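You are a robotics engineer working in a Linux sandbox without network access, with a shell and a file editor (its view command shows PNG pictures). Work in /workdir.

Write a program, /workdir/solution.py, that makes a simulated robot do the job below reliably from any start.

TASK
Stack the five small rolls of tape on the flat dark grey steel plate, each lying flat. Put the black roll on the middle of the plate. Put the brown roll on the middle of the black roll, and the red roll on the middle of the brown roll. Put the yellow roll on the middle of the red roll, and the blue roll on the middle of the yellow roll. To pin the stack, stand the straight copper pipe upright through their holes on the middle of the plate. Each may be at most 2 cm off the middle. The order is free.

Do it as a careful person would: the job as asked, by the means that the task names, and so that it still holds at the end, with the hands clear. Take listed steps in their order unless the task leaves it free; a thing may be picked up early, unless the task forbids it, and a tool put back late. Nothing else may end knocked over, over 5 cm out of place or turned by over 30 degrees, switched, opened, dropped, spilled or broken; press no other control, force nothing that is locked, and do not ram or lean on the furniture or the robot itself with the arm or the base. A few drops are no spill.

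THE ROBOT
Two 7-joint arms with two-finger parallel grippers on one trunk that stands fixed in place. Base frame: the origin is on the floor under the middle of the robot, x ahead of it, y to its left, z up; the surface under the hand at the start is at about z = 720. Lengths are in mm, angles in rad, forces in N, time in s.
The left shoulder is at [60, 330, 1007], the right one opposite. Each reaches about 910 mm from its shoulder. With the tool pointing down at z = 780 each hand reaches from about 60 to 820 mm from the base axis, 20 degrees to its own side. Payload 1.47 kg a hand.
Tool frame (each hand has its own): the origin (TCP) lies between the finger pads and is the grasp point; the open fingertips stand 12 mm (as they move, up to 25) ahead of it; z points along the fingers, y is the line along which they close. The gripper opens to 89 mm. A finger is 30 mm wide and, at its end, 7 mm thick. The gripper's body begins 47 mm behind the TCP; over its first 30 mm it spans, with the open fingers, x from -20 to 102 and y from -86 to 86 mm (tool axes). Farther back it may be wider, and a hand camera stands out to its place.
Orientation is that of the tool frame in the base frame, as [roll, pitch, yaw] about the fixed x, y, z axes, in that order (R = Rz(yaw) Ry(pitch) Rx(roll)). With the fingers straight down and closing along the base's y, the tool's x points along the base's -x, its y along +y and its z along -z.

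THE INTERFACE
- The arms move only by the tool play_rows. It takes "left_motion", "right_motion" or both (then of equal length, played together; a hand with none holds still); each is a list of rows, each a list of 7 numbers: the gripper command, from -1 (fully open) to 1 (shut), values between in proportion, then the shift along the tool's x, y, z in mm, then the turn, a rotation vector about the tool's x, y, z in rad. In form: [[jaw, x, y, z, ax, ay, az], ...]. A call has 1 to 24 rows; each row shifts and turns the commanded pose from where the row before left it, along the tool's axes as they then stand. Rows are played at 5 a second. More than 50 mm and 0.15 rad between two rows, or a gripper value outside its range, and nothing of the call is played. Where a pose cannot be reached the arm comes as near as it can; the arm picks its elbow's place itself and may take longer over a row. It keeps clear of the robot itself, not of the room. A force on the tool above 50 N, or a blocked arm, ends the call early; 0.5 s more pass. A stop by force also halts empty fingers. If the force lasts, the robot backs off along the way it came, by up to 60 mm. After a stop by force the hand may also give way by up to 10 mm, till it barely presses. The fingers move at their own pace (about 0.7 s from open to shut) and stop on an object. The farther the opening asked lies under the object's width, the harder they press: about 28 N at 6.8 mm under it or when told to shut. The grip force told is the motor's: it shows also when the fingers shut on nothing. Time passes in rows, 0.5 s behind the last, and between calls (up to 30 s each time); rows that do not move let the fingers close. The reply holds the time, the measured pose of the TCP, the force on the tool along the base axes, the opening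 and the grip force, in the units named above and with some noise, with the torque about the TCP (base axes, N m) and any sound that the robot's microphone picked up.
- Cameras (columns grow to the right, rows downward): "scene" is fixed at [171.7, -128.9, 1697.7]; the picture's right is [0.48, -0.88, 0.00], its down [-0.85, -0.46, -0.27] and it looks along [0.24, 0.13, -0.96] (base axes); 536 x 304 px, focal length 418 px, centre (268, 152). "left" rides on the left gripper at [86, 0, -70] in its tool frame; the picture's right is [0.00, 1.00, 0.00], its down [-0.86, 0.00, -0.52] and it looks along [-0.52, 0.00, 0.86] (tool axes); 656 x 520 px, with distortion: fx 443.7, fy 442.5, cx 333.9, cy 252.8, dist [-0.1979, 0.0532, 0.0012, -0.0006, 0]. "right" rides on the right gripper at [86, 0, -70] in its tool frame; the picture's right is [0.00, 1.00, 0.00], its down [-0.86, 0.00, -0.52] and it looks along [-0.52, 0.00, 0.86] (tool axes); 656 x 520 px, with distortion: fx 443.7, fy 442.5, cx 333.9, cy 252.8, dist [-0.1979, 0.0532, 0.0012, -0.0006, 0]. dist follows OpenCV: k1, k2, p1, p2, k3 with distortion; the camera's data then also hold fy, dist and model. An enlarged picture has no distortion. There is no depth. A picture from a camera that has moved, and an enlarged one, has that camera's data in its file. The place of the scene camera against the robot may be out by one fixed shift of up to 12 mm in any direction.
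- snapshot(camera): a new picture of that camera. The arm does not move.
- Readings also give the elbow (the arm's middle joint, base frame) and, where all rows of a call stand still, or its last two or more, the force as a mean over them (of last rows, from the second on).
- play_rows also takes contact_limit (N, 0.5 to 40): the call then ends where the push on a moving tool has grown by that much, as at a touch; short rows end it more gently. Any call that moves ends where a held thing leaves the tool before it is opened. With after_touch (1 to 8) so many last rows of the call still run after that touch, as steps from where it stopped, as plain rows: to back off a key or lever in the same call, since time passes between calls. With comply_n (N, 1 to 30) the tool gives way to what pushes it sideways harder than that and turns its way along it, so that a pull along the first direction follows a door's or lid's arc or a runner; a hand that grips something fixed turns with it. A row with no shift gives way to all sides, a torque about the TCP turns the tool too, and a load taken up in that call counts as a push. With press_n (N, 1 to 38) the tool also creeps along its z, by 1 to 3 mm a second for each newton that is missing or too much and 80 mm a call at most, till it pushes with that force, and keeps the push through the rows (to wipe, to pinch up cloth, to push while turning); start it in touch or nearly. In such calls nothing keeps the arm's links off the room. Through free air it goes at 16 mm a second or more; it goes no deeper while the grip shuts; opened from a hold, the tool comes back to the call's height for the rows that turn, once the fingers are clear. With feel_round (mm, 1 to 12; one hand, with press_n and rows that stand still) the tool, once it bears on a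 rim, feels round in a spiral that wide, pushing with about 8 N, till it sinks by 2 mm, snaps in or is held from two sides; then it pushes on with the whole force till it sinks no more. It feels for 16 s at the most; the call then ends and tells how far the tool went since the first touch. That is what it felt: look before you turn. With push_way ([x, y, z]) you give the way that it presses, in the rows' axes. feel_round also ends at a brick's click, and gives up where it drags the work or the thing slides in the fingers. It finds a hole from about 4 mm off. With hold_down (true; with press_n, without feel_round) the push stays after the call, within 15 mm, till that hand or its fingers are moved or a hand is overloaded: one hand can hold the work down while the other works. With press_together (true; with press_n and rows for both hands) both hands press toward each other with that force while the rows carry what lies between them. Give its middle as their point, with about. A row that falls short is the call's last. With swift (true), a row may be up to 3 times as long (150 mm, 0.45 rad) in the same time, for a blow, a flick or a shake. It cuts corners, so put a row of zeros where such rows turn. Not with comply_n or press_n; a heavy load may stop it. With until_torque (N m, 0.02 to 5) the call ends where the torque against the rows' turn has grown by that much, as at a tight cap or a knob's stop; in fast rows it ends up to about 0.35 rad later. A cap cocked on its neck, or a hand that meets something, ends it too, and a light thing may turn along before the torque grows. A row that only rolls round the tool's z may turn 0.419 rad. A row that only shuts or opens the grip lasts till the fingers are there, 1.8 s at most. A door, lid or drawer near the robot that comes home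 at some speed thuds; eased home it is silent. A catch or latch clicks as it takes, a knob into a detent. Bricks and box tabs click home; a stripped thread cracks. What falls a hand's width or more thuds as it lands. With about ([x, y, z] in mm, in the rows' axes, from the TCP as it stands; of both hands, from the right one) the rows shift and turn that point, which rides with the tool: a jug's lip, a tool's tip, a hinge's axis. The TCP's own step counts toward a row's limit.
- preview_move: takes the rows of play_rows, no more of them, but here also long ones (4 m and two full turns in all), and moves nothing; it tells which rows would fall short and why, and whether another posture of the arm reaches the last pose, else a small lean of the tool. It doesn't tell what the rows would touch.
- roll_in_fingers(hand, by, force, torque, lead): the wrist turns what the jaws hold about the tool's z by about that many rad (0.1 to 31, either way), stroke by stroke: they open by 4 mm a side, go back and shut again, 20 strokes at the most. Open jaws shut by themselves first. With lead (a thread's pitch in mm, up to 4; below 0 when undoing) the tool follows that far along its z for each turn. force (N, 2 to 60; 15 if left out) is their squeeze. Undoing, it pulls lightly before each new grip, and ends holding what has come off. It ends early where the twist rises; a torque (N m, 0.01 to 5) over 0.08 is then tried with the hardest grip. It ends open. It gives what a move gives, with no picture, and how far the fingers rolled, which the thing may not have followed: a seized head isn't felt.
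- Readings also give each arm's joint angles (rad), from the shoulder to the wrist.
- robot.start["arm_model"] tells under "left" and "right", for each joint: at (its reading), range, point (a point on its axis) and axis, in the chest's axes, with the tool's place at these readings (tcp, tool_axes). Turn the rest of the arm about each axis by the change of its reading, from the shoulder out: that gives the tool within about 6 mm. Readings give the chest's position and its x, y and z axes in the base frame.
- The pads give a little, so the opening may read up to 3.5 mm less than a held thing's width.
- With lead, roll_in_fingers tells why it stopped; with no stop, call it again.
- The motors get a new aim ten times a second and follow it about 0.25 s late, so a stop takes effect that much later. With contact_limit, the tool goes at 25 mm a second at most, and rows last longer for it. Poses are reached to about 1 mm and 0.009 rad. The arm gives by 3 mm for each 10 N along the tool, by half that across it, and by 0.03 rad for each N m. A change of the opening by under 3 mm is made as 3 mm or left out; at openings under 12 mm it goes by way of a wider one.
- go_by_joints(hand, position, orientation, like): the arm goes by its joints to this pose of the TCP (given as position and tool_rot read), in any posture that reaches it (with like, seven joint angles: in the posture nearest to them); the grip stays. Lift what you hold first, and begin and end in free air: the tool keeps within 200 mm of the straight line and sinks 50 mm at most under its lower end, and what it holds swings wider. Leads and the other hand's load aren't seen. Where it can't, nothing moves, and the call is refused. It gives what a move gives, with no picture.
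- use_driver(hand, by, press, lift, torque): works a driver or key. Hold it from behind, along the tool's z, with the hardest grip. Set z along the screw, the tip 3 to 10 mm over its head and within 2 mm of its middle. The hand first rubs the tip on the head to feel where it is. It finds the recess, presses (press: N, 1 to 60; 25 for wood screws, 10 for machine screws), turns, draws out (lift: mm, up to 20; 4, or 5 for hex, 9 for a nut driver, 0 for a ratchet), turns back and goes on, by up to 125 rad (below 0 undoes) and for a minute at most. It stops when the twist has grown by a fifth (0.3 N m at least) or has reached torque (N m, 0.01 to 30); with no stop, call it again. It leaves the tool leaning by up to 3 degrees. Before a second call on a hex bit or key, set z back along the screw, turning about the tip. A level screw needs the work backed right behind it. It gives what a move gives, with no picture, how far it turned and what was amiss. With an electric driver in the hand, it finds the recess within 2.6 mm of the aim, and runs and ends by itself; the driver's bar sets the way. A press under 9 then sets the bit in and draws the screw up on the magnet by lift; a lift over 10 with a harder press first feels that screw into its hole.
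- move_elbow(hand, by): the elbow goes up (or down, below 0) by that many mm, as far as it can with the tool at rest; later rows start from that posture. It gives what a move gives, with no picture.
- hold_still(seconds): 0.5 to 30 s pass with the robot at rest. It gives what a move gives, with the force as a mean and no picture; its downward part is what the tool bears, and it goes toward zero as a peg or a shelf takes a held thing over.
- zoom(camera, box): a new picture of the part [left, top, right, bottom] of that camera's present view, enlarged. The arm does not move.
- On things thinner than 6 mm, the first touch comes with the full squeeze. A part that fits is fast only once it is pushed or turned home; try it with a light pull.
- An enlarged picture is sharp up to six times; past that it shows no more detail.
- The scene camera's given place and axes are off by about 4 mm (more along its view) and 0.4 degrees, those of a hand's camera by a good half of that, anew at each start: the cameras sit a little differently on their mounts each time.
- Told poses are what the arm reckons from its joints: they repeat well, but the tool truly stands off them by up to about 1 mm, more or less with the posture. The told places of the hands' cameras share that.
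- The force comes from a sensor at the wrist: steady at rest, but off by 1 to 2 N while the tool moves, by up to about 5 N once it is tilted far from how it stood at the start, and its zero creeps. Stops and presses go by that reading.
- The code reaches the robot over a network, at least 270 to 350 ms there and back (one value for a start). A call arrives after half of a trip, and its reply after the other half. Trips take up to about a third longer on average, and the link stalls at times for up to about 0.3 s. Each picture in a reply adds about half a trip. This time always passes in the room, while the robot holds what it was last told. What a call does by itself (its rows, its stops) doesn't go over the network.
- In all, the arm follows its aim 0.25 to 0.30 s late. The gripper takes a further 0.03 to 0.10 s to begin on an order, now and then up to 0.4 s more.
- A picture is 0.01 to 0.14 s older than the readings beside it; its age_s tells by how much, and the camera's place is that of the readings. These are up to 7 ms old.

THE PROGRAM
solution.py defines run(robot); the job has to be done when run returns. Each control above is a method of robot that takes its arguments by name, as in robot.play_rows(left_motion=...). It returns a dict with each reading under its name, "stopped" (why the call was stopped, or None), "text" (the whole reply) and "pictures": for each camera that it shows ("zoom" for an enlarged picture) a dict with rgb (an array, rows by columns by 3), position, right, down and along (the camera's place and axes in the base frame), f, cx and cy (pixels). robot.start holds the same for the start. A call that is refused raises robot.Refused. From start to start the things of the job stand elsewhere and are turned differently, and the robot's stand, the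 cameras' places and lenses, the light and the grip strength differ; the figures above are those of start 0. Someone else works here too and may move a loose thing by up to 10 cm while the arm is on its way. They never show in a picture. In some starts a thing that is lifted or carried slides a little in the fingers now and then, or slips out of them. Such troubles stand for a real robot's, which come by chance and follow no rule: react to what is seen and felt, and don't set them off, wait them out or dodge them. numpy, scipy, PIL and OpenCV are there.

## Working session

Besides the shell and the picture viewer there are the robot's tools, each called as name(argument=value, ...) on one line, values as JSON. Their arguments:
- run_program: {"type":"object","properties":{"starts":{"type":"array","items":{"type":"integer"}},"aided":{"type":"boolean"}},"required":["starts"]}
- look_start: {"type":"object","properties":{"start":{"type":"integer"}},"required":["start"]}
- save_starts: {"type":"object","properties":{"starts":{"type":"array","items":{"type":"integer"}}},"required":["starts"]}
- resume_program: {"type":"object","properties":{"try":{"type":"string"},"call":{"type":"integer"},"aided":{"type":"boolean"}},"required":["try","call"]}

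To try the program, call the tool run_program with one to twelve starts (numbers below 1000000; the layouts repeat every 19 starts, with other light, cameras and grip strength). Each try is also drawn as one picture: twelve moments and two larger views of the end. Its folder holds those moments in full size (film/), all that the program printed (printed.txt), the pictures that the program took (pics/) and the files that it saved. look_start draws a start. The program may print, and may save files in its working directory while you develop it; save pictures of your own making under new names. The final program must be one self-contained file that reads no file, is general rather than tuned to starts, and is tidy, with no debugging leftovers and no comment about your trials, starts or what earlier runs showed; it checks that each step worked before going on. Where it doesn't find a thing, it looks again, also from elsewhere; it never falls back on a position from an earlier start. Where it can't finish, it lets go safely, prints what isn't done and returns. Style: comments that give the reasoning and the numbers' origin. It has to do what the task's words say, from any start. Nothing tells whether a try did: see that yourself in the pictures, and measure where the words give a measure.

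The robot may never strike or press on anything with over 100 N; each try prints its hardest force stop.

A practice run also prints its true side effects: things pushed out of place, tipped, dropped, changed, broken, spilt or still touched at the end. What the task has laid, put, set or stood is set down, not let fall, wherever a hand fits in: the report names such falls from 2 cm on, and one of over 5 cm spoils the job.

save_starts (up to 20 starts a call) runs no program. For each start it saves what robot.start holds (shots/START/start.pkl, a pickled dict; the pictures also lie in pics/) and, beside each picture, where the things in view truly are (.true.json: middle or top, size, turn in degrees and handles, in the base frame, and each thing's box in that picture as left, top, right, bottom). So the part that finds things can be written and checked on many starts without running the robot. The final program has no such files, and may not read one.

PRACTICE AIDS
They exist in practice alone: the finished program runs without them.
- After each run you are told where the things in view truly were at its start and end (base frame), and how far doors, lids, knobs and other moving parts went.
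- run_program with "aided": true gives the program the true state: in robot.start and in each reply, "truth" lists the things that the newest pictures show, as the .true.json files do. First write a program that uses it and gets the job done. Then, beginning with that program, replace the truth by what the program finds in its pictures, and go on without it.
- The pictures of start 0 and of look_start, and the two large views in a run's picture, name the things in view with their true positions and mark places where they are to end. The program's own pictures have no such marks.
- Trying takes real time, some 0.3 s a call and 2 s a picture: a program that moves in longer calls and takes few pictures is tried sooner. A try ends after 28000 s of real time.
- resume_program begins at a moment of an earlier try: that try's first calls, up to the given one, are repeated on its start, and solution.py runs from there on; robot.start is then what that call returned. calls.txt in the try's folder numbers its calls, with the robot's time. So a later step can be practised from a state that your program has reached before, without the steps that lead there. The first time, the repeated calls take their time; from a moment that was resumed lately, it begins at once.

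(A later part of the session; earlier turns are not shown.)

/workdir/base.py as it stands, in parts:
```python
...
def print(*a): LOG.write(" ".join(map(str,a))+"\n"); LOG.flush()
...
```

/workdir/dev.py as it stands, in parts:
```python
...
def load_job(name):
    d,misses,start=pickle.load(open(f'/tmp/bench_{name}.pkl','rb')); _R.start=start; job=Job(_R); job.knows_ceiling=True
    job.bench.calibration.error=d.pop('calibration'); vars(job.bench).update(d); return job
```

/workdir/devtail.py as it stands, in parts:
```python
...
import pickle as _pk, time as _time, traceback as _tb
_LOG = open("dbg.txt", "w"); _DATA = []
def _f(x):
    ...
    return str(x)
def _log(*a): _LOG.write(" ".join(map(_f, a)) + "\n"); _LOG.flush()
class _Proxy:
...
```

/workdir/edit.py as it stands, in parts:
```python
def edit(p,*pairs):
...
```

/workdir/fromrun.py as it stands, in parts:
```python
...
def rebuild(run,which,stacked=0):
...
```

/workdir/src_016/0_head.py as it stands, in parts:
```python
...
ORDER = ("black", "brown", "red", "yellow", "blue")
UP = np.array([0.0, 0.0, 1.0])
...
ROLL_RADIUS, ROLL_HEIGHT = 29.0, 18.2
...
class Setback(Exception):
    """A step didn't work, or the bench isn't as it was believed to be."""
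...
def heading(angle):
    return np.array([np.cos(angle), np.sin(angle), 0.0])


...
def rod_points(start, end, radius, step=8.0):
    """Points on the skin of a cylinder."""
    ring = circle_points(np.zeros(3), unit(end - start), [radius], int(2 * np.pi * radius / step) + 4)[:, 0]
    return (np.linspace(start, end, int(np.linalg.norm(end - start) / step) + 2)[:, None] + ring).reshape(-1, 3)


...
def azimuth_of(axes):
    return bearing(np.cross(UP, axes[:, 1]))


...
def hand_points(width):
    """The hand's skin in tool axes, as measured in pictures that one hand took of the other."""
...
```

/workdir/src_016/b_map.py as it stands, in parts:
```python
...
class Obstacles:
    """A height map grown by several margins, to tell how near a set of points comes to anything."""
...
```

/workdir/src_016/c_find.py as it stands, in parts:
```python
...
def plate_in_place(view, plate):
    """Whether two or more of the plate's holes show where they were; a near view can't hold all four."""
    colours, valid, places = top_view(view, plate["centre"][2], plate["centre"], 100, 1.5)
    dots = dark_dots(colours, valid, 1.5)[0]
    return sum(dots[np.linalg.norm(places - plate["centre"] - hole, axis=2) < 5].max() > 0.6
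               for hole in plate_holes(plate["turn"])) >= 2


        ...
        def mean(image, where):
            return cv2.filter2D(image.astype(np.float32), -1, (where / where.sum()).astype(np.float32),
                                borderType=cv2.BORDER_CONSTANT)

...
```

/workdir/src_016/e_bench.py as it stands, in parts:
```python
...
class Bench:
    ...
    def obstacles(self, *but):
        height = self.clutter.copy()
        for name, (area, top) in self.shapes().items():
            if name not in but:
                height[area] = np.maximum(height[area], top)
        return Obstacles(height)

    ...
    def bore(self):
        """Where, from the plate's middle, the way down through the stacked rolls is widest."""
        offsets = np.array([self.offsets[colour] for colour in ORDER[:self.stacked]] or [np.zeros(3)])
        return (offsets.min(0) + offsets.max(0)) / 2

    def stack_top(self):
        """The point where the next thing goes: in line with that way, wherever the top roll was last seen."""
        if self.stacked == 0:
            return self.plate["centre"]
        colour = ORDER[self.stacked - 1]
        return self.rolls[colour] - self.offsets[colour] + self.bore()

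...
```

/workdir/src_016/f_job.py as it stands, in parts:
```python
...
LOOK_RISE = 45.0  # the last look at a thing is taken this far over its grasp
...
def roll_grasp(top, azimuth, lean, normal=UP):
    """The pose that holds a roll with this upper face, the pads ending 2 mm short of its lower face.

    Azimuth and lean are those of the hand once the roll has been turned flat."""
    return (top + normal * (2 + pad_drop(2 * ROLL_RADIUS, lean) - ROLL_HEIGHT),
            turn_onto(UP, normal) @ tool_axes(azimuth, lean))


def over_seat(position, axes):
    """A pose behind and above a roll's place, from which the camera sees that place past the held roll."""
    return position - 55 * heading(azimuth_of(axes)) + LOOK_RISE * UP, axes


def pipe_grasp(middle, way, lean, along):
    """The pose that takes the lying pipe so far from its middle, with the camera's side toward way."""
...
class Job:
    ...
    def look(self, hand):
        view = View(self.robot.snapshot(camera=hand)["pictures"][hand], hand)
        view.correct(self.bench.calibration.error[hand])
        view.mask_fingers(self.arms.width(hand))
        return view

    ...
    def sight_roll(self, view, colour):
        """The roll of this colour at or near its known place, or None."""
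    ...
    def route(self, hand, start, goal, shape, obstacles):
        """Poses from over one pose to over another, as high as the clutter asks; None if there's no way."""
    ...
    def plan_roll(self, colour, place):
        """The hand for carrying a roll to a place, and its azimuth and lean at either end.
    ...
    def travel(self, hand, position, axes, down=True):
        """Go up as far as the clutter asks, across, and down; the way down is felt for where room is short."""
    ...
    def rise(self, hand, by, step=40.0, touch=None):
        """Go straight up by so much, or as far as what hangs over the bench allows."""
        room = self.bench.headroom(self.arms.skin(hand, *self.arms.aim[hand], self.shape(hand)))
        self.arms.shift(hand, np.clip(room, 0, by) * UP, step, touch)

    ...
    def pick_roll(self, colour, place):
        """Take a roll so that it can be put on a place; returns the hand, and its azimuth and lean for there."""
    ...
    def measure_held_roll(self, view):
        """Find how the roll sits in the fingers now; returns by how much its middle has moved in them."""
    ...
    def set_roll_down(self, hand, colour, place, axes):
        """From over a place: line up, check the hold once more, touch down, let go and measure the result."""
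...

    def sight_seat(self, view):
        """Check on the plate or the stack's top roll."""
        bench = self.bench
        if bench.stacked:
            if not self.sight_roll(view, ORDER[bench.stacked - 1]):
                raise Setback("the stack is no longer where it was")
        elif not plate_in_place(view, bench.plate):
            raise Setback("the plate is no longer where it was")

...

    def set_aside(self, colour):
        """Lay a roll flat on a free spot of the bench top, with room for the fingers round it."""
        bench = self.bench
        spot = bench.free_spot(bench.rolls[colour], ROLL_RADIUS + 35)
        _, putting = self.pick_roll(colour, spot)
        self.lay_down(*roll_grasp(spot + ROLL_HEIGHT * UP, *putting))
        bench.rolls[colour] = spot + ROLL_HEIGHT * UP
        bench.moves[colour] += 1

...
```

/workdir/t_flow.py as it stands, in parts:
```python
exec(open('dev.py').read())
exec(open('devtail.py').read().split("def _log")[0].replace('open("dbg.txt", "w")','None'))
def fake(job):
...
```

View /workdir/pics/zoomroll.png

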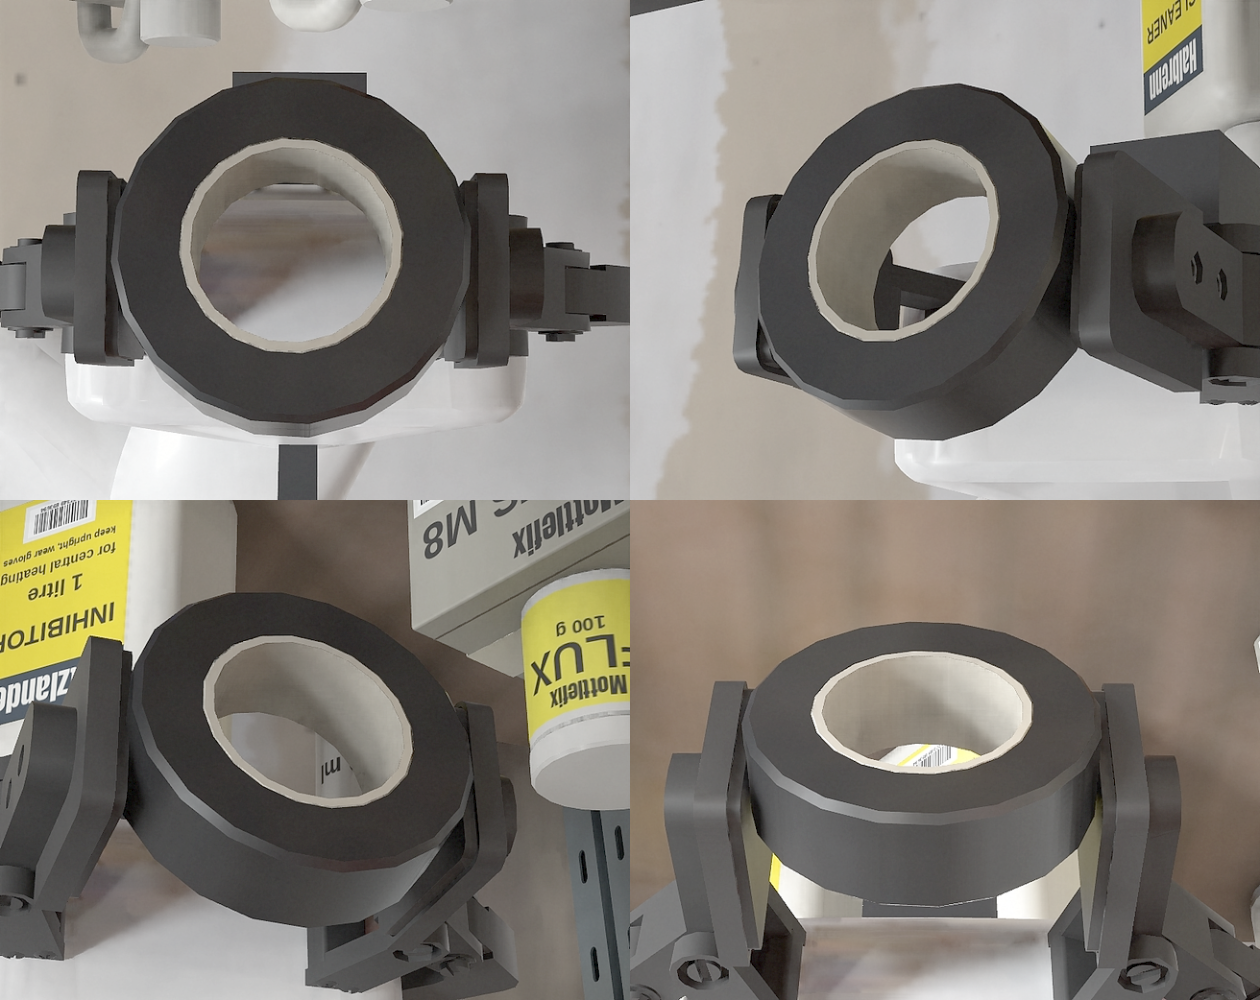

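```bash
cd /workdir && sed -n 95,170p src/b_map.py; grep -n "def plate_in_place" -A32 src/c_find.py; grep -n "def find_plate" -B45 -A42 src/c_find.py
```

```text
LOW = TABLE + 22  # the stereo can't tell anything lower than this from the bench top
HIGH = TABLE + 270  # nothing that stands on the bench reaches higher
OWN_SPACE = 340.0  # up to this x the arms themselves stand, so what isn't seen there is air


def cells(points):
    index = np.floor((points[..., :2] - GRID[0, 0]) / CELL + 0.5).astype(int)
    return np.clip(index[..., 0], 0, GRID.shape[0] - 1), np.clip(index[..., 1], 0, GRID.shape[1] - 1)


def height_map(sweeps):
    """The height of the clutter in every grid cell; 0 where there is none."""
    points = confirmed_points(sweeps, TABLE - 30)
    i, j = cells(points)
    order = np.lexsort((-points[:, 2], i * GRID.shape[1] + j))
    i, j, z = i[order], j[order], points[order, 2]
    # A cell takes its second highest point, and no more than five cells near it reach,
    # so that lone mismatches don't count.
    twice = (i[1:] == i[:-1]) & (j[1:] == j[:-1])
    height = np.zeros(GRID.shape[:2])
    np.maximum.at(height, (i[1:][twice], j[1:][twice]), z[1:][twice])
    height = np.minimum(height, ndimage.rank_filter(height, -5, size=5))

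    # A tall thing may go on behind itself, and anything may stand where the sweeps found nothing.
    # There, everything counts as filled up to the lowest height that some sweep saw clean through.
    doubtful = (height > TABLE + 60) | ((height == 0) & (GRID[..., 0] > OWN_SPACE))
    places = GRID[doubtful]
    clear = np.full(len(places), HIGH)
    for z in np.arange(HIGH - 15, TABLE, -15):
        column = np.column_stack([places, np.full(len(places), z)])
        clear[np.any([compare_depth(sweep, column)[1] for sweep in sweeps], 0)] = z
    filled = height.copy()
    filled[doubtful] = np.maximum(height[doubtful], clear - 35)  # less the slack of seeing through
    # Slivers of doubt, as along the bench's edge, are too thin to hide a thing.
    height = np.maximum(height, ndimage.grey_opening(filled, size=7))
    return np.where(height > LOW, height, 0)


def ceiling_map(sweeps):
    """How high the robot may go in every grid cell, under what hangs on the wall behind the bench."""
    points = confirmed_points(sweeps, HIGH + 30)
    crowd = cKDTree(points).query_ball_point(points, 12.0, return_length=True)
    points = points[crowd >= 12]  # a surface this near gives some fifty points in such a ball
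    ceiling = np.full(GRID.shape[:2], np.inf)
    np.minimum.at(ceiling, cells(points), points[:, 2])
    # What hangs hides all behind it. The margin of 24 mm is twice the stereo's error at that distance.
    return ndimage.minimum_filter(np.minimum.accumulate(ceiling), 2 * int(24 / CELL) + 1) - 24


class Obstacles:
    """A height map grown by several margins, to tell how near a set of points comes to anything."""

    MARGINS = (0, 3, 6, 10, 15, 22)

    def __init__(self, height):
        self.grown = []
        for margin in self.MARGINS:
            span = int(np.ceil(margin / CELL))
            out = np.hypot(*np.mgrid[-span:span + 1, -span:span + 1]) * CELL
            ball = np.sqrt(np.maximum(margin ** 2 - out ** 2, 0))
            self.grown.append(ndimage.grey_dilation(height, footprint=out <= margin + 1, structure=ball))

    def clearance(self, points):
        """The widest margin that the points keep; below 0, how deep they reach into something."""
        where = cells(points)
        for margin, grown in zip(self.MARGINS[::-1], self.grown[::-1]):
            depth = (grown[where] - points[:, 2]).max()
            if depth <= 0:
                return margin
        return -depth

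    def lift_needed(self, points):
        """By how much the points must rise (or may sink) to pass over everything with the widest margin."""
        return float((np.maximum(self.grown[-1][cells(points)], LOW + 15) - points[:, 2]).max())
263:def plate_in_place(view, plate):
264-    """Whether two or more of the plate's holes show where they were; a near view can't hold all four."""
265-    colours, valid, places = top_view(view, plate["centre"][2], plate["centre"], 100, 1.5)
266-    dots = dark_dots(colours, valid, 1.5)[0]
267-    return sum(dots[np.linalg.norm(places - plate["centre"] - hole, axis=2) < 5].max() > 0.6
268-               for hole in plate_holes(plate["turn"])) >= 2
269-
270-
271-def copper_likeness(colours):
272-    """0 for wood, steel, brass and red things, up to 1 for copper, whose red is about twice its green."""
273-    red, blue = np.moveaxis(chroma(colours), -1, 0)
274-    return (np.clip((red - 0.3) / 0.2, 0, 1) * np.clip((1.15 - red) / 0.2, 0, 1)
275-            * np.clip((-blue - 0.25) / 0.2, 0, 1) * np.clip((blue + 0.5 + 1.2 * red) / 0.2, 0, 1)).astype(np.float32)
276-
277-
278-def pipe_candidates(view, middle=None, half=330.0):
279-    """Lying pipes: copper-coloured bars of the pipe's size with something else all round them."""
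280-    step = 2.0
281-    z = TABLE + PIPE_RADIUS
282-    colours, valid, places = top_view(view, z, footprint(view, z) if middle is None else middle, half, step)
283-    colours = cv2.GaussianBlur(colours, (0, 0), 0.7)
284-    tint = chroma(colours)
285-    # Warm light on the wood must not pass for copper, so the bar is judged against its surroundings.
286-    warmth = np.clip(tint[..., 0] - tint[..., 1], 0, 1.3) * valid
287-    copper = copper_likeness(colours) * valid
288-    a, b = np.mgrid[-40:41, -40:41] * step
289-    scores, turns = [], np.radians(np.arange(0, 180, 6.0))
290-    for turn in turns:
291-        along, aside = a * np.cos(turn) + b * np.sin(turn), b * np.cos(turn) - a * np.sin(turn)
292-
293-        def mean(image, where):
294-            return cv2.filter2D(image.astype(np.float32), -1, (where / where.sum()).astype(np.float32),
295-                                borderType=cv2.BORDER_CONSTANT)
193-            if support > best:
194-                best, found[colour] = support, (triangulate(rings), common_axis(rings, axis))
195-    return found
196-
197-
198-def rings_in_stereo(views, heights):
199-    """Rolls that at least two views of one station agree on in place, colour and size."""
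200-    found = []
201-    for z in heights:
202-        rings = [ring for view in views for ring in find_rings(view, z)]
203-        while rings:
204-            first = rings[0]
205-            same = [ring["colour"] == first["colour"] and apart(ring["centre"], first["centre"]) < 12 for ring in rings]
206-            group = list({id(ring["view"]): ring for ring in itertools.compress(rings, same)}.values())
207-            rings = [ring for ring, taken in zip(rings, same) if not taken]
208-            # Folds of a rag and the foot of a bottle can pass for half a ring, but not for most of one.
209-            if len(group) < 2 or max(ring["support"] for ring in group) < 0.7:
210-                continue
211-            centre = triangulate(group)
212-            eye = group[0]["view"].position[2]
213-            radius = np.mean([ring["radius"] for ring in group]) * (eye - centre[2]) / (eye - z)
214-            if (abs(centre[2] - z) < 35 and abs(radius - CORE_RADIUS - 0.3) < 0.9
215-                    and all(apart(centre, other["centre"]) > 12 for other in found)):
216-                found.append(dict(centre=centre, colour=first["colour"], rings=group))
217-    return found
218-
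219-
220-def strongest_cluster(finds, radius, weight):
221-    """The finds that lie together where they weigh most."""
222-    groups = [[other for other in finds if apart(other["centre"], find["centre"]) < radius] for find in finds]
223-    return max(groups, key=lambda group: sum(map(weight, group)), default=[])
224-
225-
226-def plate_holes(turn):
227-    axes = np.array([heading(turn), heading(turn + np.pi / 2)])
228-    return (np.array([(1, 1), (1, -1), (-1, -1), (-1, 1)]) * PLATE_HOLES) @ axes
229-
230-
231-def dark_dots(colours, valid, step):
232-    """0 to 1: how much darker each cell is than everything just outside a screw hole's size."""
233-    grey = log_colours(cv2.GaussianBlur(colours, (0, 0), 1.5 / step)).mean(2)
234-    around = np.min([moved(grey, 7.5 / step * heading(angle)) for angle in np.arange(8) * np.pi / 4], 0)
235-    return (np.clip((around - grey) / 0.45, 0, 1) * valid).astype(np.float32), grey
236-
237-
238:def find_plate(view, middle=None, half=300.0):
239-    """The plate, known by a dark screw hole in each corner of a grey face: middle, turn and score."""
240-    step = 1.5
241-    z = TABLE + PLATE_HEIGHT
242-    colours, valid, places = top_view(view, z, footprint(view, z) if middle is None else middle, half, step)
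243-    dots, grey = dark_dots(colours, valid, step)
244-    # The widened dots forgive the steps in the turn; the sharp ones still mark the best place.
245-    dots = 0.75 * cv2.dilate(dots, np.ones((3, 3), np.uint8)) + 0.25 * cv2.GaussianBlur(dots, (0, 0), 1)
246-    tint = chroma(cv2.GaussianBlur(colours, (0, 0), 2.0))
247-    steel = np.clip((0.5 - np.abs(tint[..., 0] - tint[..., 1])) / 0.2, 0, 1) * valid
248-    best = None
249-    for turn in np.radians(np.arange(0, 180, 2.0)):
250-        holes = plate_holes(turn)
251-        score = sum(moved(dots, hole / step) for hole in holes)
252-        peak = np.unravel_index(score.argmax(), score.shape)
253-        if score[peak] <= (best["score"] if best else 2.3):
254-            continue
255-        # Print and the gaps in a coil of cable make dark dots too, but not on one even, grey face.
256-        border = np.linspace(holes, np.roll(holes, 1, 0), 7)[1:-1].reshape(-1, 3)
257-        i, j = np.clip(np.round(peak + border[:, :2] / step).astype(int), 0, len(grey) - 1).T
258-        if steel[i, j].mean() > 0.5 and np.median(np.abs(grey[i, j] - np.median(grey[i, j]))) < 0.2:
259-            best = dict(centre=places[peak], turn=turn, score=float(score[peak]))
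260-    return best
261-
262-
263-def plate_in_place(view, plate):
264-    """Whether two or more of the plate's holes show where they were; a near view can't hold all four."""
265-    colours, valid, places = top_view(view, plate["centre"][2], plate["centre"], 100, 1.5)
266-    dots = dark_dots(colours, valid, 1.5)[0]
267-    return sum(dots[np.linalg.norm(places - plate["centre"] - hole, axis=2) < 5].max() > 0.6
268-               for hole in plate_holes(plate["turn"])) >= 2
269-
270-
271-def copper_likeness(colours):
272-    """0 for wood, steel, brass and red things, up to 1 for copper, whose red is about twice its green."""
273-    red, blue = np.moveaxis(chroma(colours), -1, 0)
274-    return (np.clip((red - 0.3) / 0.2, 0, 1) * np.clip((1.15 - red) / 0.2, 0, 1)
275-            * np.clip((-blue - 0.25) / 0.2, 0, 1) * np.clip((blue + 0.5 + 1.2 * red) / 0.2, 0, 1)).astype(np.float32)
276-
277-
278-def pipe_candidates(view, middle=None, half=330.0):
279-    """Lying pipes: copper-coloured bars of the pipe's size with something else all round them."""
280-    step = 2.0
```

```bash
cd /workdir && cat > t_bench.py <<'E'
exec(open('fromrun.py').read().split("if __name__")[0])
for run in sys.argv[1:]: rebuild(run,[],0)
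E
ls runs | grep -E "^01[23]_start1[01][0-9]$" | xargs -P 4 -n 5 timeout 570 python3 t_bench.py | cut -c1-60; nproc
```

```text
012_start100_0 {black:[427.8, -317.0, 738.2], brown:[657.1, 
013_start110_0 {black:[436.8, -303.8, 738.2], brown:[655.7, 
012_start105_0 {black:[432.6, -382.5, 738.2], brown:[710.9, 
013_start115_0 {black:[404.0, -304.0, 738.2], brown:[606.2, 
012_start101_0 {black:[498.7, -168.6, 738.2], brown:[672.2, 
012_start106_0 {black:[392.3, -276.1, 738.2], brown:[713.2, 
013_start111_0 {black:[439.7, -293.6, 738.2], brown:[513.7, 
013_start116_0 {black:[403.2, -300.2, 738.2], brown:[659.6, 
012_start102_0 {black:[338.8, -280.5, 738.2], brown:[648.8, 
012_start107_0 {black:[361.5, -327.2, 738.2], brown:[577.0, 
013_start112_0 {black:[467.3, -309.5, 738.2], brown:[750.5, 
013_start117_0 {black:[393.6, -349.4, 738.2], brown:[707.0, 
012_start103_0 {black:[356.7, -323.7, 738.2], brown:[643.1, 
012_start108_0 {black:[382.4, -335.5, 738.2], brown:[665.3, 
013_start113_0 {black:[378.8, -251.9, 738.2], brown:[628.6, 
013_start118_0 {black:[400.2, -322.1, 738.2], brown:[679.2, 
012_start104_0 {black:[392.6, -327.7, 738.2], brown:[686.8, 
012_start109_0 {black:[341.5, -283.6, 738.2], brown:[640.8, 
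013_start114_0 {black:[345.1, -349.4, 738.2], brown:[552.2, 
2
```

```bash
cd /workdir && cat > t_height.py <<'E'
exec(open('dev.py').read())
exec(open('devtail.py').read().split("def _log")[0].replace('open("dbg.txt", "w")','None'))
def profile(name):
    job=load_job(name); b=job.bench; out=[]; rec=[]
    for c in ORDER:
        h,pick,put=job.plan_roll(c,b.stack_top()); top=b.rolls.pop(c)
        at,turn=roll_grasp(top,*pick)
        job.held=dict(hand=h,skin=(rod_points(top,top-ROLL_HEIGHT*UP,ROLL_RADIUS)-at)@turn,ring=(turn.T@(top-at),turn.T@UP))
        shape=np.concatenate([hand_points(58),job.held['skin']])
        pos,axes=over_seat(*roll_grasp(b.stack_top()+ROLL_HEIGHT*UP,*put))
        if OLD and not b.stacked: pos=pos+40*UP
        path=job.route(h,(at,turn),(pos,axes),shape,b.obstacles())
        z=np.array([p[2] for p,_ in path])-at[2]
        out.append('%s %3d/%3d'%(h[0],z.mean(),z.max())); rec.append((z.mean(),z.max()))
        if '-v' in sys.argv: print(c,z.round().astype(int).tolist(),round(pos[2]-at[2]))
        job.held=None; b.rolls[c]=b.stack_top()+18.2*UP; b.offsets[c]=np.zeros(3); b.stacked+=1
    print(name,' | '.join(out),flush=True); return rec
OLD='-old' in sys.argv
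R=[profile(n) for n in sys.argv[1:] if n[0]!='-']
print('mean',np.mean(R,0).round().tolist())
E
ls /tmp | grep -E "^bench_01[23]_start1[01][0-9]_0.pkl" | sed 's/bench_//;s/.pkl//' > /tmp/names.txt; (head -10 /tmp/names.txt | xargs timeout 570 python3 t_height.py -old -v > /tmp/h1.txt &  tail -9 /tmp/names.txt | xargs timeout 570 python3 t_height.py -old > /tmp/h2.txt; wait); head -36 /tmp/h1.txt; grep -E "^0|mean" /tmp/h1.txt /tmp/h2.txt -h
```

```text
black [37, 37, 40, 40, 40, 40, 40, 55, 55, 55, 45] 97
brown [37, 37, 37, 37, 37, 37, 37, 37, 37, 37, 40, 48, 51, 52, 52, 52] 75
red [37, 37, 37, 37, 38, 48, 70, 70] 93
yellow [37, 37, 37, 82, 88, 89, 89] 112
blue [37, 37, 42, 57, 62, 62, 62, 107, 107] 130
012_start100_0 r  44/ 55 | l  41/ 52 | r  46/ 70 | r  65/ 88 | r  63/106
black [37, 37, 37, 37, 37, 37] 97
brown [37, 37, 37, 37, 37, 51, 52, 52] 75
red [37, 37, 37, 37, 37, 37, 37, 37, 37, 45, 53, 65, 70, 70, 70] 93
yellow [37, 37, 42, 83, 89, 89] 112
blue [37, 37, 37, 49, 55, 56, 107, 107] 130
012_start101_0 r  37/ 37 | l  42/ 52 | r  47/ 70 | l  62/ 88 | r  60/106
black [37, 37, 38, 38, 38, 37, 37, 37, 37, 37, 37] 97
brown [37, 37, 45, 52, 52, 52] 75
red [38, 38, 38, 38, 38, 38, 38, 38, 38, 58, 68, 70, 70] 93
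yellow [37, 37, 37, 37, 37, 81, 88, 89, 89] 112
blue [37, 37, 37, 37, 45, 45, 45, 107, 107] 130
012_start102_0 r  37/ 38 | l  45/ 52 | r  46/ 70 | r  59/ 88 | r  55/106
black [37, 37, 40, 40, 40, 40, 40, 56, 60, 61, 61, 61, 59] 97
brown [37, 40, 40, 45, 51, 52, 52, 52, 52] 75
red [37, 37, 37, 37, 37, 42, 58, 70, 70] 93
yellow [37, 83, 89, 89, 89, 89, 89] 112
blue [37, 37, 44, 57, 60, 61, 61, 107, 107] 130
012_start103_0 r  48/ 60 | l  46/ 52 | r  47/ 70 | r  80/ 88 | r  63/106
black [37, 40, 40, 40, 40, 40, 37, 37, 37, 37, 37] 97
brown [37, 37, 38, 52, 52, 52] 75
red [96, 104, 161, 169, 170, 170, 170, 169, 163, 160, 145, 115, 95, 86, 70, 70, 70, 70, 70, 70] 93
yellow [37, 37, 37, 37, 37, 37, 37, 37, 37, 37, 37, 37, 37, 61, 73, 85, 88, 89, 89] 112
blue [37, 37, 37, 37, 37, 37, 37, 107, 107] 130
012_start104_0 r  38/ 40 | l  44/ 52 | r 119/169 | l  50/ 88 | r  52/106
black [37, 37, 37, 37, 37, 37, 37, 42, 52, 52, 52, 37] 97
brown [37, 37, 37, 37, 37, 37, 37, 37, 37, 37, 37, 47, 50, 52, 52, 52] 75
red [37, 37, 37, 37, 37, 37, 37, 37, 51, 67, 70, 70] 93
yellow [37, 37, 49, 58, 67, 87, 89, 89] 112
blue [37, 39, 42, 58, 63, 67, 67, 107, 107] 130
012_start105_0 r  41/ 51 | l  41/ 52 | r  46/ 70 | r  64/ 88 | r  65/106
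012_start100_0 r  44/ 55 | l  41/ 52 | r  46/ 70 | r  65/ 88 | r  63/106
012_start101_0 r  37/ 37 | l  42/ 52 | r  47/ 70 | l  62/ 88 | r  60/106
012_start102_0 r  37/ 38 | l  45/ 52 | r  46/ 70 | r  59/ 88 | r  55/106
012_start103_0 r  48/ 60 | l  46/ 52 | r  47/ 70 | r  80/ 88 | r  63/106
012_start104_0 r  38/ 40 | l  44/ 52 | r 119/169 | l  50/ 88 | r  52/106
012_start105_0 r  41/ 51 | l  41/ 52 | r  46/ 70 | r  64/ 88 | r  65/106
012_start106_0 r  39/ 40 | l  43/ 52 | r  46/ 70 | r  59/ 88 | r  65/106
012_start107_0 r  38/ 40 | r  46/ 52 | r  45/ 70 | r  61/ 88 | l  71/106
012_start108_0 r  38/ 40 | l  40/ 52 | r  50/ 70 | l  54/ 88 | r  52/106
012_start109_0 l  47/ 60 | l  43/ 52 | r  50/ 70 | r  63/ 88 | l  68/106
mean [[41.0, 46.0], [44.0, 52.0], [55.0, 80.0], [62.0, 89.0], [62.0, 107.0]]
013_start110_0 r  39/ 40 | r  46/ 52 | r  48/ 70 | l  50/ 88 | r  52/106
013_start111_0 r  38/ 40 | l  49/ 57 | r  52/ 70 | l  57/ 88 | r  56/106
013_start112_0 r  38/ 40 | l  43/ 52 | r  49/ 70 | r  67/ 88 | r  67/106
013_start113_0 l  47/ 64 | l  44/ 52 | r  48/ 70 | r  66/ 88 | r  61/106
013_start114_0 r  50/ 82 | r  43/ 52 | r  51/ 70 | r  67/ 88 | l  62/106
013_start115_0 r  40/ 42 | r  46/ 52 | r  50/ 70 | r  64/ 88 | r  61/106
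013_start116_0 r  38/ 40 | l  43/ 52 | r  55/ 70 | r  65/ 88 | r  65/106
013_start117_0 r  37/ 39 | l  43/ 52 | r  46/ 70 | l  57/ 88 | r  56/106
013_start118_0 r  38/ 40 | l  41/ 52 | r  46/ 70 | r  71/ 88 | r  52/106
mean [[41.0, 48.0], [45.0, 53.0], [50.0, 70.0], [63.0, 89.0], [60.0, 107.0]]
```

```bash
cd /workdir && python3 - <<'E'
from edit import edit
edit('src/f_job.py',
('''    """A pose behind and above a roll's place, from which the camera sees that place past the held roll."""
    return position - 55 * heading(azimuth_of(axes)) + LOOK_RISE * UP, axes
''',
'''    """A pose behind and above a roll's place, from which the camera sees that place past the held roll.

    Should the roll slip there, it misses the stack and falls no farther than the way there makes it."""
    return position - (2 * ROLL_RADIUS + 4) * heading(azimuth_of(axes)) + Obstacles.MARGINS[-1] * UP, axes
'''),
(('''    def sight_seat(self, view):''','''    def set_aside(self, colour):'''),
'''    def check_plate(self, hand):
        """The plate's holes lie wide apart, so they're looked for from higher up, once the hand is empty."""
        self.rise(hand, 40.0)
        if not plate_in_place(self.look(hand), self.bench.plate):
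            raise Setback("the plate is no longer where it was")

    def stack_next(self):
        bench, colour = self.bench, ORDER[self.bench.stacked]
        for _ in range(3):
            hand, putting = self.pick_roll(colour, bench.stack_top())
            position, axes = over_seat(*roll_grasp(bench.stack_top() + ROLL_HEIGHT * UP, *putting))
            self.travel(hand, position, axes, down=False)
            view = self.look(hand)
            if bench.stacked and not self.sight_roll(view, ORDER[bench.stacked - 1]):
                raise Setback("the stack is no longer where it was")
            self.measure_held_roll(view)
            offset = self.set_roll_down(hand, colour, bench.stack_top(), axes)
            # The holes leave the pipe 4 mm on each side, of which a roll may use up 2.5. The lowest
            # roll only has to be near the plate's middle: the others then follow it.
            if np.linalg.norm(offset) < (2.5 if bench.stacked else 6.0):
                bench.offsets[colour] = offset + bench.bore()
                bench.stacked += 1
                if bench.stacked == 1:
                    self.check_plate(hand)
                return
        raise Setback(f"the {colour} roll won't lie on the middle")

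'''))
E
./build.sh dev; (head -10 /tmp/names.txt | xargs timeout 570 python3 t_height.py > /tmp/h1.txt &  tail -9 /tmp/names.txt | xargs timeout 570 python3 t_height.py > /tmp/h2.txt; wait); cat /tmp/h1.txt /tmp/h2.txt; cat t_monte.py; grep -n "def fit_ring" -A62 src/c_find.py
```

```text
2062 lines
012_start100_0 r  45/ 57 | l  40/ 51 | r  46/ 70 | r  64/ 87 | r  65/106
012_start101_0 r  37/ 37 | l  43/ 57 | r  45/ 69 | l  60/ 88 | r  62/106
012_start102_0 r  37/ 38 | l  45/ 51 | r  45/ 70 | r  58/ 88 | r  57/106
012_start103_0 r  48/ 61 | l  46/ 51 | r  47/ 70 | r  80/ 88 | r  63/106
012_start104_0 r  38/ 40 | l  44/ 51 | r 118/168 | l  48/ 87 | r  54/106
012_start105_0 r  43/ 57 | l  40/ 51 | r  45/ 69 | r  63/ 87 | r  65/106
012_start106_0 r  39/ 40 | l  42/ 51 | r  45/ 69 | r  60/ 87 | r  61/106
012_start107_0 r  38/ 40 | r  46/ 52 | r  45/ 70 | r  60/ 88 | l  70/106
012_start108_0 r  39/ 40 | l  39/ 51 | r  49/ 69 | l  54/ 88 | r  54/106
012_start109_0 l  48/ 63 | l  42/ 51 | r  47/ 69 | r  63/ 88 | l  66/106
mean [[42.0, 48.0], [43.0, 52.0], [54.0, 80.0], [62.0, 88.0], [62.0, 106.0]]
013_start110_0 r  39/ 40 | r  46/ 52 | r  47/ 69 | l  49/ 87 | r  54/106
013_start111_0 r  38/ 40 | l  51/ 60 | r  51/ 69 | l  53/ 87 | r  58/106
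013_start112_0 r  38/ 40 | l  41/ 51 | r  46/ 70 | r  68/ 88 | r  66/106
013_start113_0 l  49/ 65 | l  43/ 51 | r  48/ 70 | r  66/ 87 | r  60/106
013_start114_0 r  49/ 73 | r  42/ 51 | r  48/ 70 | r  67/ 88 | l  57/106
013_start115_0 r  41/ 46 | r  46/ 52 | r  47/ 69 | r  68/ 87 | r  62/106
013_start116_0 r  38/ 40 | l  42/ 51 | r  52/ 69 | r  65/ 87 | r  60/106
013_start117_0 r  37/ 39 | l  43/ 51 | r  46/ 69 | l  54/ 88 | r  56/106
013_start118_0 r  38/ 40 | l  40/ 51 | r  46/ 69 | r  71/ 87 | r  52/106
mean [[41.0, 47.0], [44.0, 53.0], [48.0, 70.0], [63.0, 88.0], [59.0, 106.0]]
exec(open('t_flow.py').read().split("if __name__")[0])
exec(open('t_plan.py').read().split("class R:")[1].split("if __name__")[0].join(["class R:",""]))
rng=np.random.default_rng(int(sys.argv[1])); T=time.time()
while time.time()-T<float(sys.argv[2]):
    s=int(rng.integers(19)); job,b=setup(s); b.front=min(t[0] for t in b.rolls.values())
    k=5 if rng.random()<0.6 else int(rng.integers(1,5))
    for c in ORDER[:k]: b.rolls[c]=b.stack_top()+18.2*UP; b.offsets[c]=np.zeros(3); b.stacked+=1
    name='pipe' if k==5 else ORDER[k]; H=b.obstacles(name,'plate').grown[0]; onplate=b.shapes()['plate'][0]
    while True:
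        p=b.plate['centre']+heading(rng.uniform(0,6.3))*rng.uniform(40,220); ax=heading(rng.uniform(0,6.3))
        area=near_rod(p-ax*58,p+ax*58,10) if k==5 else near_rod(p,p,28)
        if H[area].max()==0 and b.front<p[0]<b.plate['centre'][0]+60 and (onplate[cells(p)] or not (area&onplate).any()): break
    z=732 if onplate[cells(p)] else 720
    if k==5: b.pipe=dict(centre=np.append(p[:2],z+11),axis=ax)
    else: b.rolls[name]=np.append(p[:2],z+18.2)
    if k<5:
        job.plan_pin=lambda: True
    t=time.time(); print(s,k,(p-b.plate['centre'])[:2].round(),round(np.degrees(bearing(ax))),z,fake(job),round(time.time()-t),flush=True)
67:def fit_ring(view, centre, axis=UP, reach=4.0, free=False):
68-    """Fit a roll's upper face near a guess: in the guess's plane, or with free height and tilt.
69-
70-    Returns None unless much of the core's edge is seen on one circle, with plain tape round it."""
71-    centre, axis = np.array(centre, float), unit(axis)
72-    pixel = np.linalg.norm(centre - view.position) / view.focal[0]
73-    true_radius = CORE_RADIUS + view.bloom * pixel
74-    for window in (reach, min(reach, 2.5), 1.5):
75-        edge = core_edge(view, centre, axis, window)
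76-        if len(edge) < 24:
77-            return None
78-        rays = view.local_rays(edge)
79-        first, second = across(axis)
80-
81-        def shape(x):
82-            middle = centre + x[0] * first + x[1] * second
83-            if free:
84-                return middle + x[2] * axis, unit(axis + (x[3] * first + x[4] * second) / CORE_RADIUS), true_radius
85-            return middle, axis, true_radius + x[2]
86-
87-        def misfit(x):
88-            middle, normal, radius = shape(x)
89-            return np.append(ring_radii(view, rays, middle, normal) - radius, 0.02 * x[2:])
90-
91-        fit = least_squares(misfit, np.zeros(5 if free else 3), loss="cauchy", f_scale=window / 6)
92-        centre, axis, radius = shape(fit.x)
93-    support = np.sum(np.abs(fit.fun[:len(rays)]) < 0.25 + 0.4 * pixel) / 72
94-    radii = np.array([CORE_RADIUS - 0.9, 21, 23, 25]) * radius / true_radius
95-    colours, valid = view.sample(view.project(circle_points(centre, axis, radii, 72)))
96-    colours = colours[valid.all(1)]
97-    if support < 0.4 or len(colours) < 24:
98-        return None
99-    core, tape = np.median(colours[:, 0], 0), np.median(colours[:, 1:], (0, 1))
100-    mottle = np.median(np.abs(chroma(colours[:, 1:]) - chroma(tape)).mean(2))
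101-    colour = min(HUES, key=lambda name: np.linalg.norm(chroma(tape) - HUES[name]))
102-    # Brass fittings show a bright rim too, but a yellow one; white things have no darker tape round it.
103-    white_core = chroma(core)[1] > (-0.6 if colour == "yellow" else -0.4)
104-    darker = (log_colours(core) - log_colours(tape)).max() > (0.65 if colour == "black" else 0.4)
105-    if mottle > 0.16 or not white_core or not darker or np.linalg.norm(chroma(tape) - HUES[colour]) > 0.7:
106-        return None
107-    return dict(view=view, rays=rays, centre=centre, axis=axis, radius=radius, excess=radius - true_radius,
108-                support=support, colour=colour)
109-
110-
111-def find_rings(view, z, middle=None, half=330.0):
112-    """Rolls lying flat with their upper face near height z, anywhere in the view or near middle."""
113-    step = 1.25
114-    colours, valid, places = top_view(view, z, footprint(view, z) if middle is None else middle, half, step)
115-    white = np.log(cv2.GaussianBlur(colours, (0, 0), 0.7).min(2) + 10)
116-    bright = cv2.dilate(white, np.ones((3, 3), np.uint8))
117-    # Count the directions in which a white core lies just inside darker tape.
118-    votes = np.zeros(white.shape, np.float32)
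119-    for angle in np.arange(24) * np.pi / 12:
120-        way = heading(angle) / step
121-        tape = np.maximum(moved(white, 21.5 * way), moved(white, 25 * way))
122-        contrast = np.clip((moved(bright, (CORE_RADIUS - 1) * way) - tape) / 0.4, -0.5, 1)
123-        votes += contrast * moved(valid.astype(np.float32), 25 * way) / 24
124-    rings = [fit_ring(view, places[peak]) for peak in peaks(cv2.GaussianBlur(votes, (0, 0), 1), 0.42, 21, 14)]
125-    return [ring for ring in rings if ring and abs(ring["excess"]) < 1.8]
126-
127-
128-def triangulate(rings):
129-    """The point where the lines of sight to these rings come nearest to each other."""
```

```bash
cd /workdir && nohup python3 t_monte.py 77 1200 > /tmp/monte77.txt 2>&1 &
sleep 1
```

```text
(no output)
```

run_program(starts=[0,8,12,519], aided=true)

```text
start 0: the program ran to its end; ended at 337 s after 169 calls; force stops 0; side effects: none; picture: runs/026_start0/film.png
truly, at the start (base frame, mm): insulating tape middle [345.0, -350.0, 729.0], turned -143.0 degrees; steel wall plate middle [598.0, -90.0, 726.0], turned -74.0 degrees; insulating tape middle [553.0, 167.0, 729.0], turned -8.0 degrees; insulating tape middle [463.0, -227.0, 729.0], turned 51.0 degrees; insulating tape middle [365.0, 152.0, 729.0], turned 51.0 degrees; insulating tape middle [359.0, -244.0, 729.0], turned 145.0 degrees; copper joint middle [343.0, 70.0, 731.0], turned -90.0 degrees; large waste socket middle [520.0, 270.0, 768.0], turned -152.0 degrees; additive bottle middle [489.0, -381.0, 805.0], turned -132.0 degrees; gas cartridge middle [780.0, 180.0, 822.0], turned -120.0 degrees; medium brass nipple middle [430.0, 270.0, 740.0], turned 10.0 degrees; additive bottle middle [399.0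, -471.0, 805.0], turned -132.0 degrees; paper tape middle [600.0, 430.0, 831.0], turned -152.0 degrees; large brass nipple middle [370.0, 245.0, 745.0], turned -30.0 degrees; small carton middle [600.0, 427.0, 808.0], turned -140.0 degrees; flux tin middle [660.0, -280.0, 835.0], turned -130.0 degrees
truly, at the end (base frame, mm): insulating tape middle [600.0, -90.0, 741.0], turned -163.0 degrees; steel wall plate middle [598.0, -90.0, 726.0], turned -74.0 degrees; insulating tape middle [601.0, -89.0, 759.0], turned -39.0 degrees; insulating tape middle [601.0, -90.0, 777.0], turned 61.0 degrees; insulating tape middle [602.0, -89.0, 796.0], turned 11.0 degrees; insulating tape middle [602.0, -90.0, 814.0], turned 164.0 degrees; copper joint middle [601.0, -92.0, 792.0], turned -8.0 degrees; additive bottle middle [489.0, -381.0, 805.0], turned -132.0 degrees; paper tape middle [600.0, 430.0, 831.0], turned -152.0 degrees; additive bottle middle [399.0, -471.0, 805.0], turned -132.0 degrees; large waste socket middle [520.0, 270.0, 768.0], turned -152.0 degrees; small carton middle [600.0, 427.0, 808.0], turned -140.0 degrees; flux tin middle [660.0, -280.0, 835.0], turned -130.0 degrees; medium brass nipple middle [410.0, 320.0, 740.0], turned -10.0 degrees; medium brass nipple middle [430.0, 270.0, 740.0], turned 10.0 degrees; large brass nipple middle [350.0, 290.0, 745.0], turned -50.0 degrees
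Done: five rolls stacked and pinned.

start 8: the program ran to its end; ended at 357 s after 171 calls; force stops 0; side effects: none; picture: runs/026_start8/film.png
truly, at the start (base frame, mm): insulating tape middle [356.0, -324.0, 729.0], turned -102.0 degrees; steel wall plate middle [570.0, 57.0, 726.0], turned -89.0 degrees; insulating tape middle [643.0, 185.0, 729.0], turned 151.0 degrees; insulating tape middle [539.0, -229.0, 729.0], turned -179.0 degrees; insulating tape middle [557.0, 176.0, 729.0], turned -8.0 degrees; insulating tape middle [414.0, -189.0, 729.0], turned 122.0 degrees; copper joint middle [343.0, 70.0, 731.0], turned -90.0 degrees; additive bottle middle [489.0, -381.0, 805.0], turned -132.0 degrees; flux tin middle [660.0, -280.0, 835.0], turned -130.0 degrees; small carton middle [660.0, -283.0, 760.0], turned -110.0 degrees; spray can middle [660.0, -505.0, 840.0], turned -135.0 degrees; additive bottle middle [399.0, -471.0, 805.0], turned -132.0 degrees; solder tin middle [800.0, -280.0, 785.0], turned -152.0 degrees; large waste socket middle [520.0, 270.0, 768.0], turned -152.0 degrees; copper tee middle [762.0, -412.0, 732.0], turned -134.0 degrees; duct tape middle [430.0, -20.0, 743.0], turned -125.0 degrees
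truly, at the end (base frame, mm): insulating tape middle [571.0, 58.0, 741.0], turned -59.0 degrees; steel wall plate middle [570.0, 57.0, 726.0], turned -89.0 degrees; insulating tape middle [572.0, 57.0, 759.0], turned 101.0 degrees; insulating tape middle [572.0, 58.0, 777.0], turned -149.0 degrees; insulating tape middle [572.0, 59.0, 796.0], turned -28.0 degrees; insulating tape middle [573.0, 59.0, 814.0], turned 139.0 degrees; copper joint middle [571.0, 60.0, 792.0], turned -168.0 degrees; additive bottle middle [489.0, -381.0, 805.0], turned -132.0 degrees; paper tape middle [600.0, 430.0, 831.0], turned -152.0 degrees; additive bottle middle [399.0, -471.0, 805.0], turned -132.0 degrees; large waste socket middle [520.0, 270.0, 768.0], turned -152.0 degrees; small carton middle [600.0, 427.0, 808.0], turned -140.0 degrees; flux tin middle [660.0, -280.0, 835.0], turned -130.0 degrees; medium brass nipple middle [410.0, 320.0, 740.0], turned -10.0 degrees; medium brass nipple middle [430.0, 270.0, 740.0], turned 10.0 degrees; large brass nipple middle [350.0, 290.0, 745.0], turned -50.0 degrees
Done: five rolls stacked and pinned.

start 12: the program ran to its end; ended at 559 s after 283 calls; force stops 0; side effects: none; picture: runs/026_start12/film.png
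truly, at the start (base frame, mm): insulating tape middle [362.0, -327.0, 729.0], turned -134.0 degrees; steel wall plate middle [603.0, 5.0, 726.0], turned -7.0 degrees; insulating tape middle [578.0, 182.0, 729.0], turned -32.0 degrees; insulating tape middle [457.0, -216.0, 729.0], turned -13.0 degrees; insulating tape middle [472.0, 163.0, 729.0], turned 71.0 degrees; insulating tape middle [327.0, -162.0, 729.0], turned 153.0 degrees; copper joint middle [343.0, 70.0, 731.0], turned -90.0 degrees; large waste socket middle [520.0, 270.0, 768.0], turned -152.0 degrees; medium brass nipple middle [430.0, 270.0, 740.0], turned 10.0 degrees; large brass nipple middle [370.0, 245.0, 745.0], turned -30.0 degrees; medium brass nipple middle [410.0, 320.0, 740.0], turned -10.0 degrees; duct tape middle [430.0, -20.0, 743.0], turned -125.0 degrees; gas cartridge middle [780.0, 180.0, 822.0], turned -120.0 degrees; additive bottle middle [489.0, -381.0, 805.0], turned -132.0 degrees; small carton middle [600.0, 427.0, 808.0], turned -140.0 degrees; small carton middle [600.0, 430.0, 782.0], turned -144.0 degrees
truly, at the end (base frame, mm): insulating tape middle [604.0, 5.0, 741.0], turned -123.0 degrees; steel wall plate middle [603.0, 5.0, 726.0], turned -7.0 degrees; insulating tape middle [605.0, 6.0, 759.0], turned -71.0 degrees; insulating tape middle [606.0, 6.0, 777.0], turned -3.0 degrees; insulating tape middle [605.0, 7.0, 796.0], turned 51.0 degrees; insulating tape middle [606.0, 6.0, 814.0], turned -178.0 degrees; copper joint middle [604.0, 5.0, 792.0], turned -76.0 degrees; additive bottle middle [489.0, -381.0, 805.0], turned -132.0 degrees; additive bottle middle [399.0, -471.0, 805.0], turned -132.0 degrees; flux tin middle [660.0, -280.0, 835.0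], turned -130.0 degrees; medium brass nipple middle [410.0, 320.0, 740.0], turned -10.0 degrees; medium brass nipple middle [430.0, 270.0, 740.0], turned 10.0 degrees; large brass nipple middle [350.0, 290.0, 745.0], turned -50.0 degrees; large brass nipple middle [370.0, 245.0, 745.0], turned -30.0 degrees; spray can middle [660.0, -505.0, 840.0], turned -135.0 degrees; small carton middle [660.0, -283.0, 760.0], turned -110.0 degrees
Setback: the pipe isn't held as it should be
Setback: the pipe isn't held as it should be
Done: five rolls stacked and pinned.

start 519: the program ran to its end; ended at 351 s after 169 calls; force stops 0; side effects: none; picture: runs/026_start519/film.png
truly, at the start (base frame, mm): insulating tape middle [498.0, -168.0, 729.0], turned 174.0 degrees; steel wall plate middle [630.0, -45.0, 726.0], turned -90.0 degrees; insulating tape middle [672.0, 172.0, 729.0], turned -118.0 degrees; insulating tape middle [592.0, -249.0, 729.0], turned -136.0 degrees; insulating tape middle [563.0, 107.0, 729.0], turned -83.0 degrees; insulating tape middle [412.0, -163.0, 729.0], turned -120.0 degrees; copper joint middle [393.0, 70.0, 731.0], turned -90.0 degrees; large brass nipple middle [420.0, 245.0, 745.0], turned -30.0 degrees; duct tape middle [480.0, -20.0, 743.0], turned -125.0 degrees; brass elbow middle [395.0, -70.0, 735.0], turned -134.0 degrees; additive bottle middle [539.0, -381.0, 805.0], turned -132.0 degrees; large waste socket middle [570.0, 270.0, 768.0], turned -152.0 degrees; medium brass nipple middle [480.0, 270.0, 740.0], turned 10.0 degrees; large brass nipple middle [400.0, 290.0, 745.0], turned -50.0 degrees; medium brass nipple middle [460.0, 320.0, 740.0], turned -10.0 degrees; flux tin middle [710.0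, -280.0, 835.0], turned -130.0 degrees
truly, at the end (base frame, mm): insulating tape middle [631.0, -45.0, 741.0], turned -166.0 degrees; steel wall plate middle [630.0, -45.0, 726.0], turned -90.0 degrees; insulating tape middle [633.0, -45.0, 759.0], turned -139.0 degrees; insulating tape middle [632.0, -45.0, 777.0], turned -53.0 degrees; insulating tape middle [633.0, -45.0, 796.0], turned -88.0 degrees; insulating tape middle [633.0, -45.0, 814.0], turned -121.0 degrees; copper joint middle [634.0, -45.0, 792.0], turned 176.0 degrees; additive bottle middle [539.0, -381.0, 805.0], turned -132.0 degrees; additive bottle middle [449.0, -471.0, 805.0], turned -132.0 degrees; large brass nipple middle [390.0, 335.0, 745.0], turned -70.0 degrees; large brass nipple middle [400.0, 290.0, 745.0], turned -50.0 degrees; medium brass nipple middle [460.0, 320.0, 740.0], turned -10.0 degrees; large waste socket middle [570.0, 270.0, 768.0], turned -152.0 degrees; medium brass nipple middle [400.0, 375.0, 740.0], turned -90.0 degrees; large brass nipple middle [420.0, 245.0, 745.0], turned -30.0 degrees; paper tape middle [650.0, 430.0, 831.0], turned -152.0 degrees
Done: five rolls stacked and pinned.
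```

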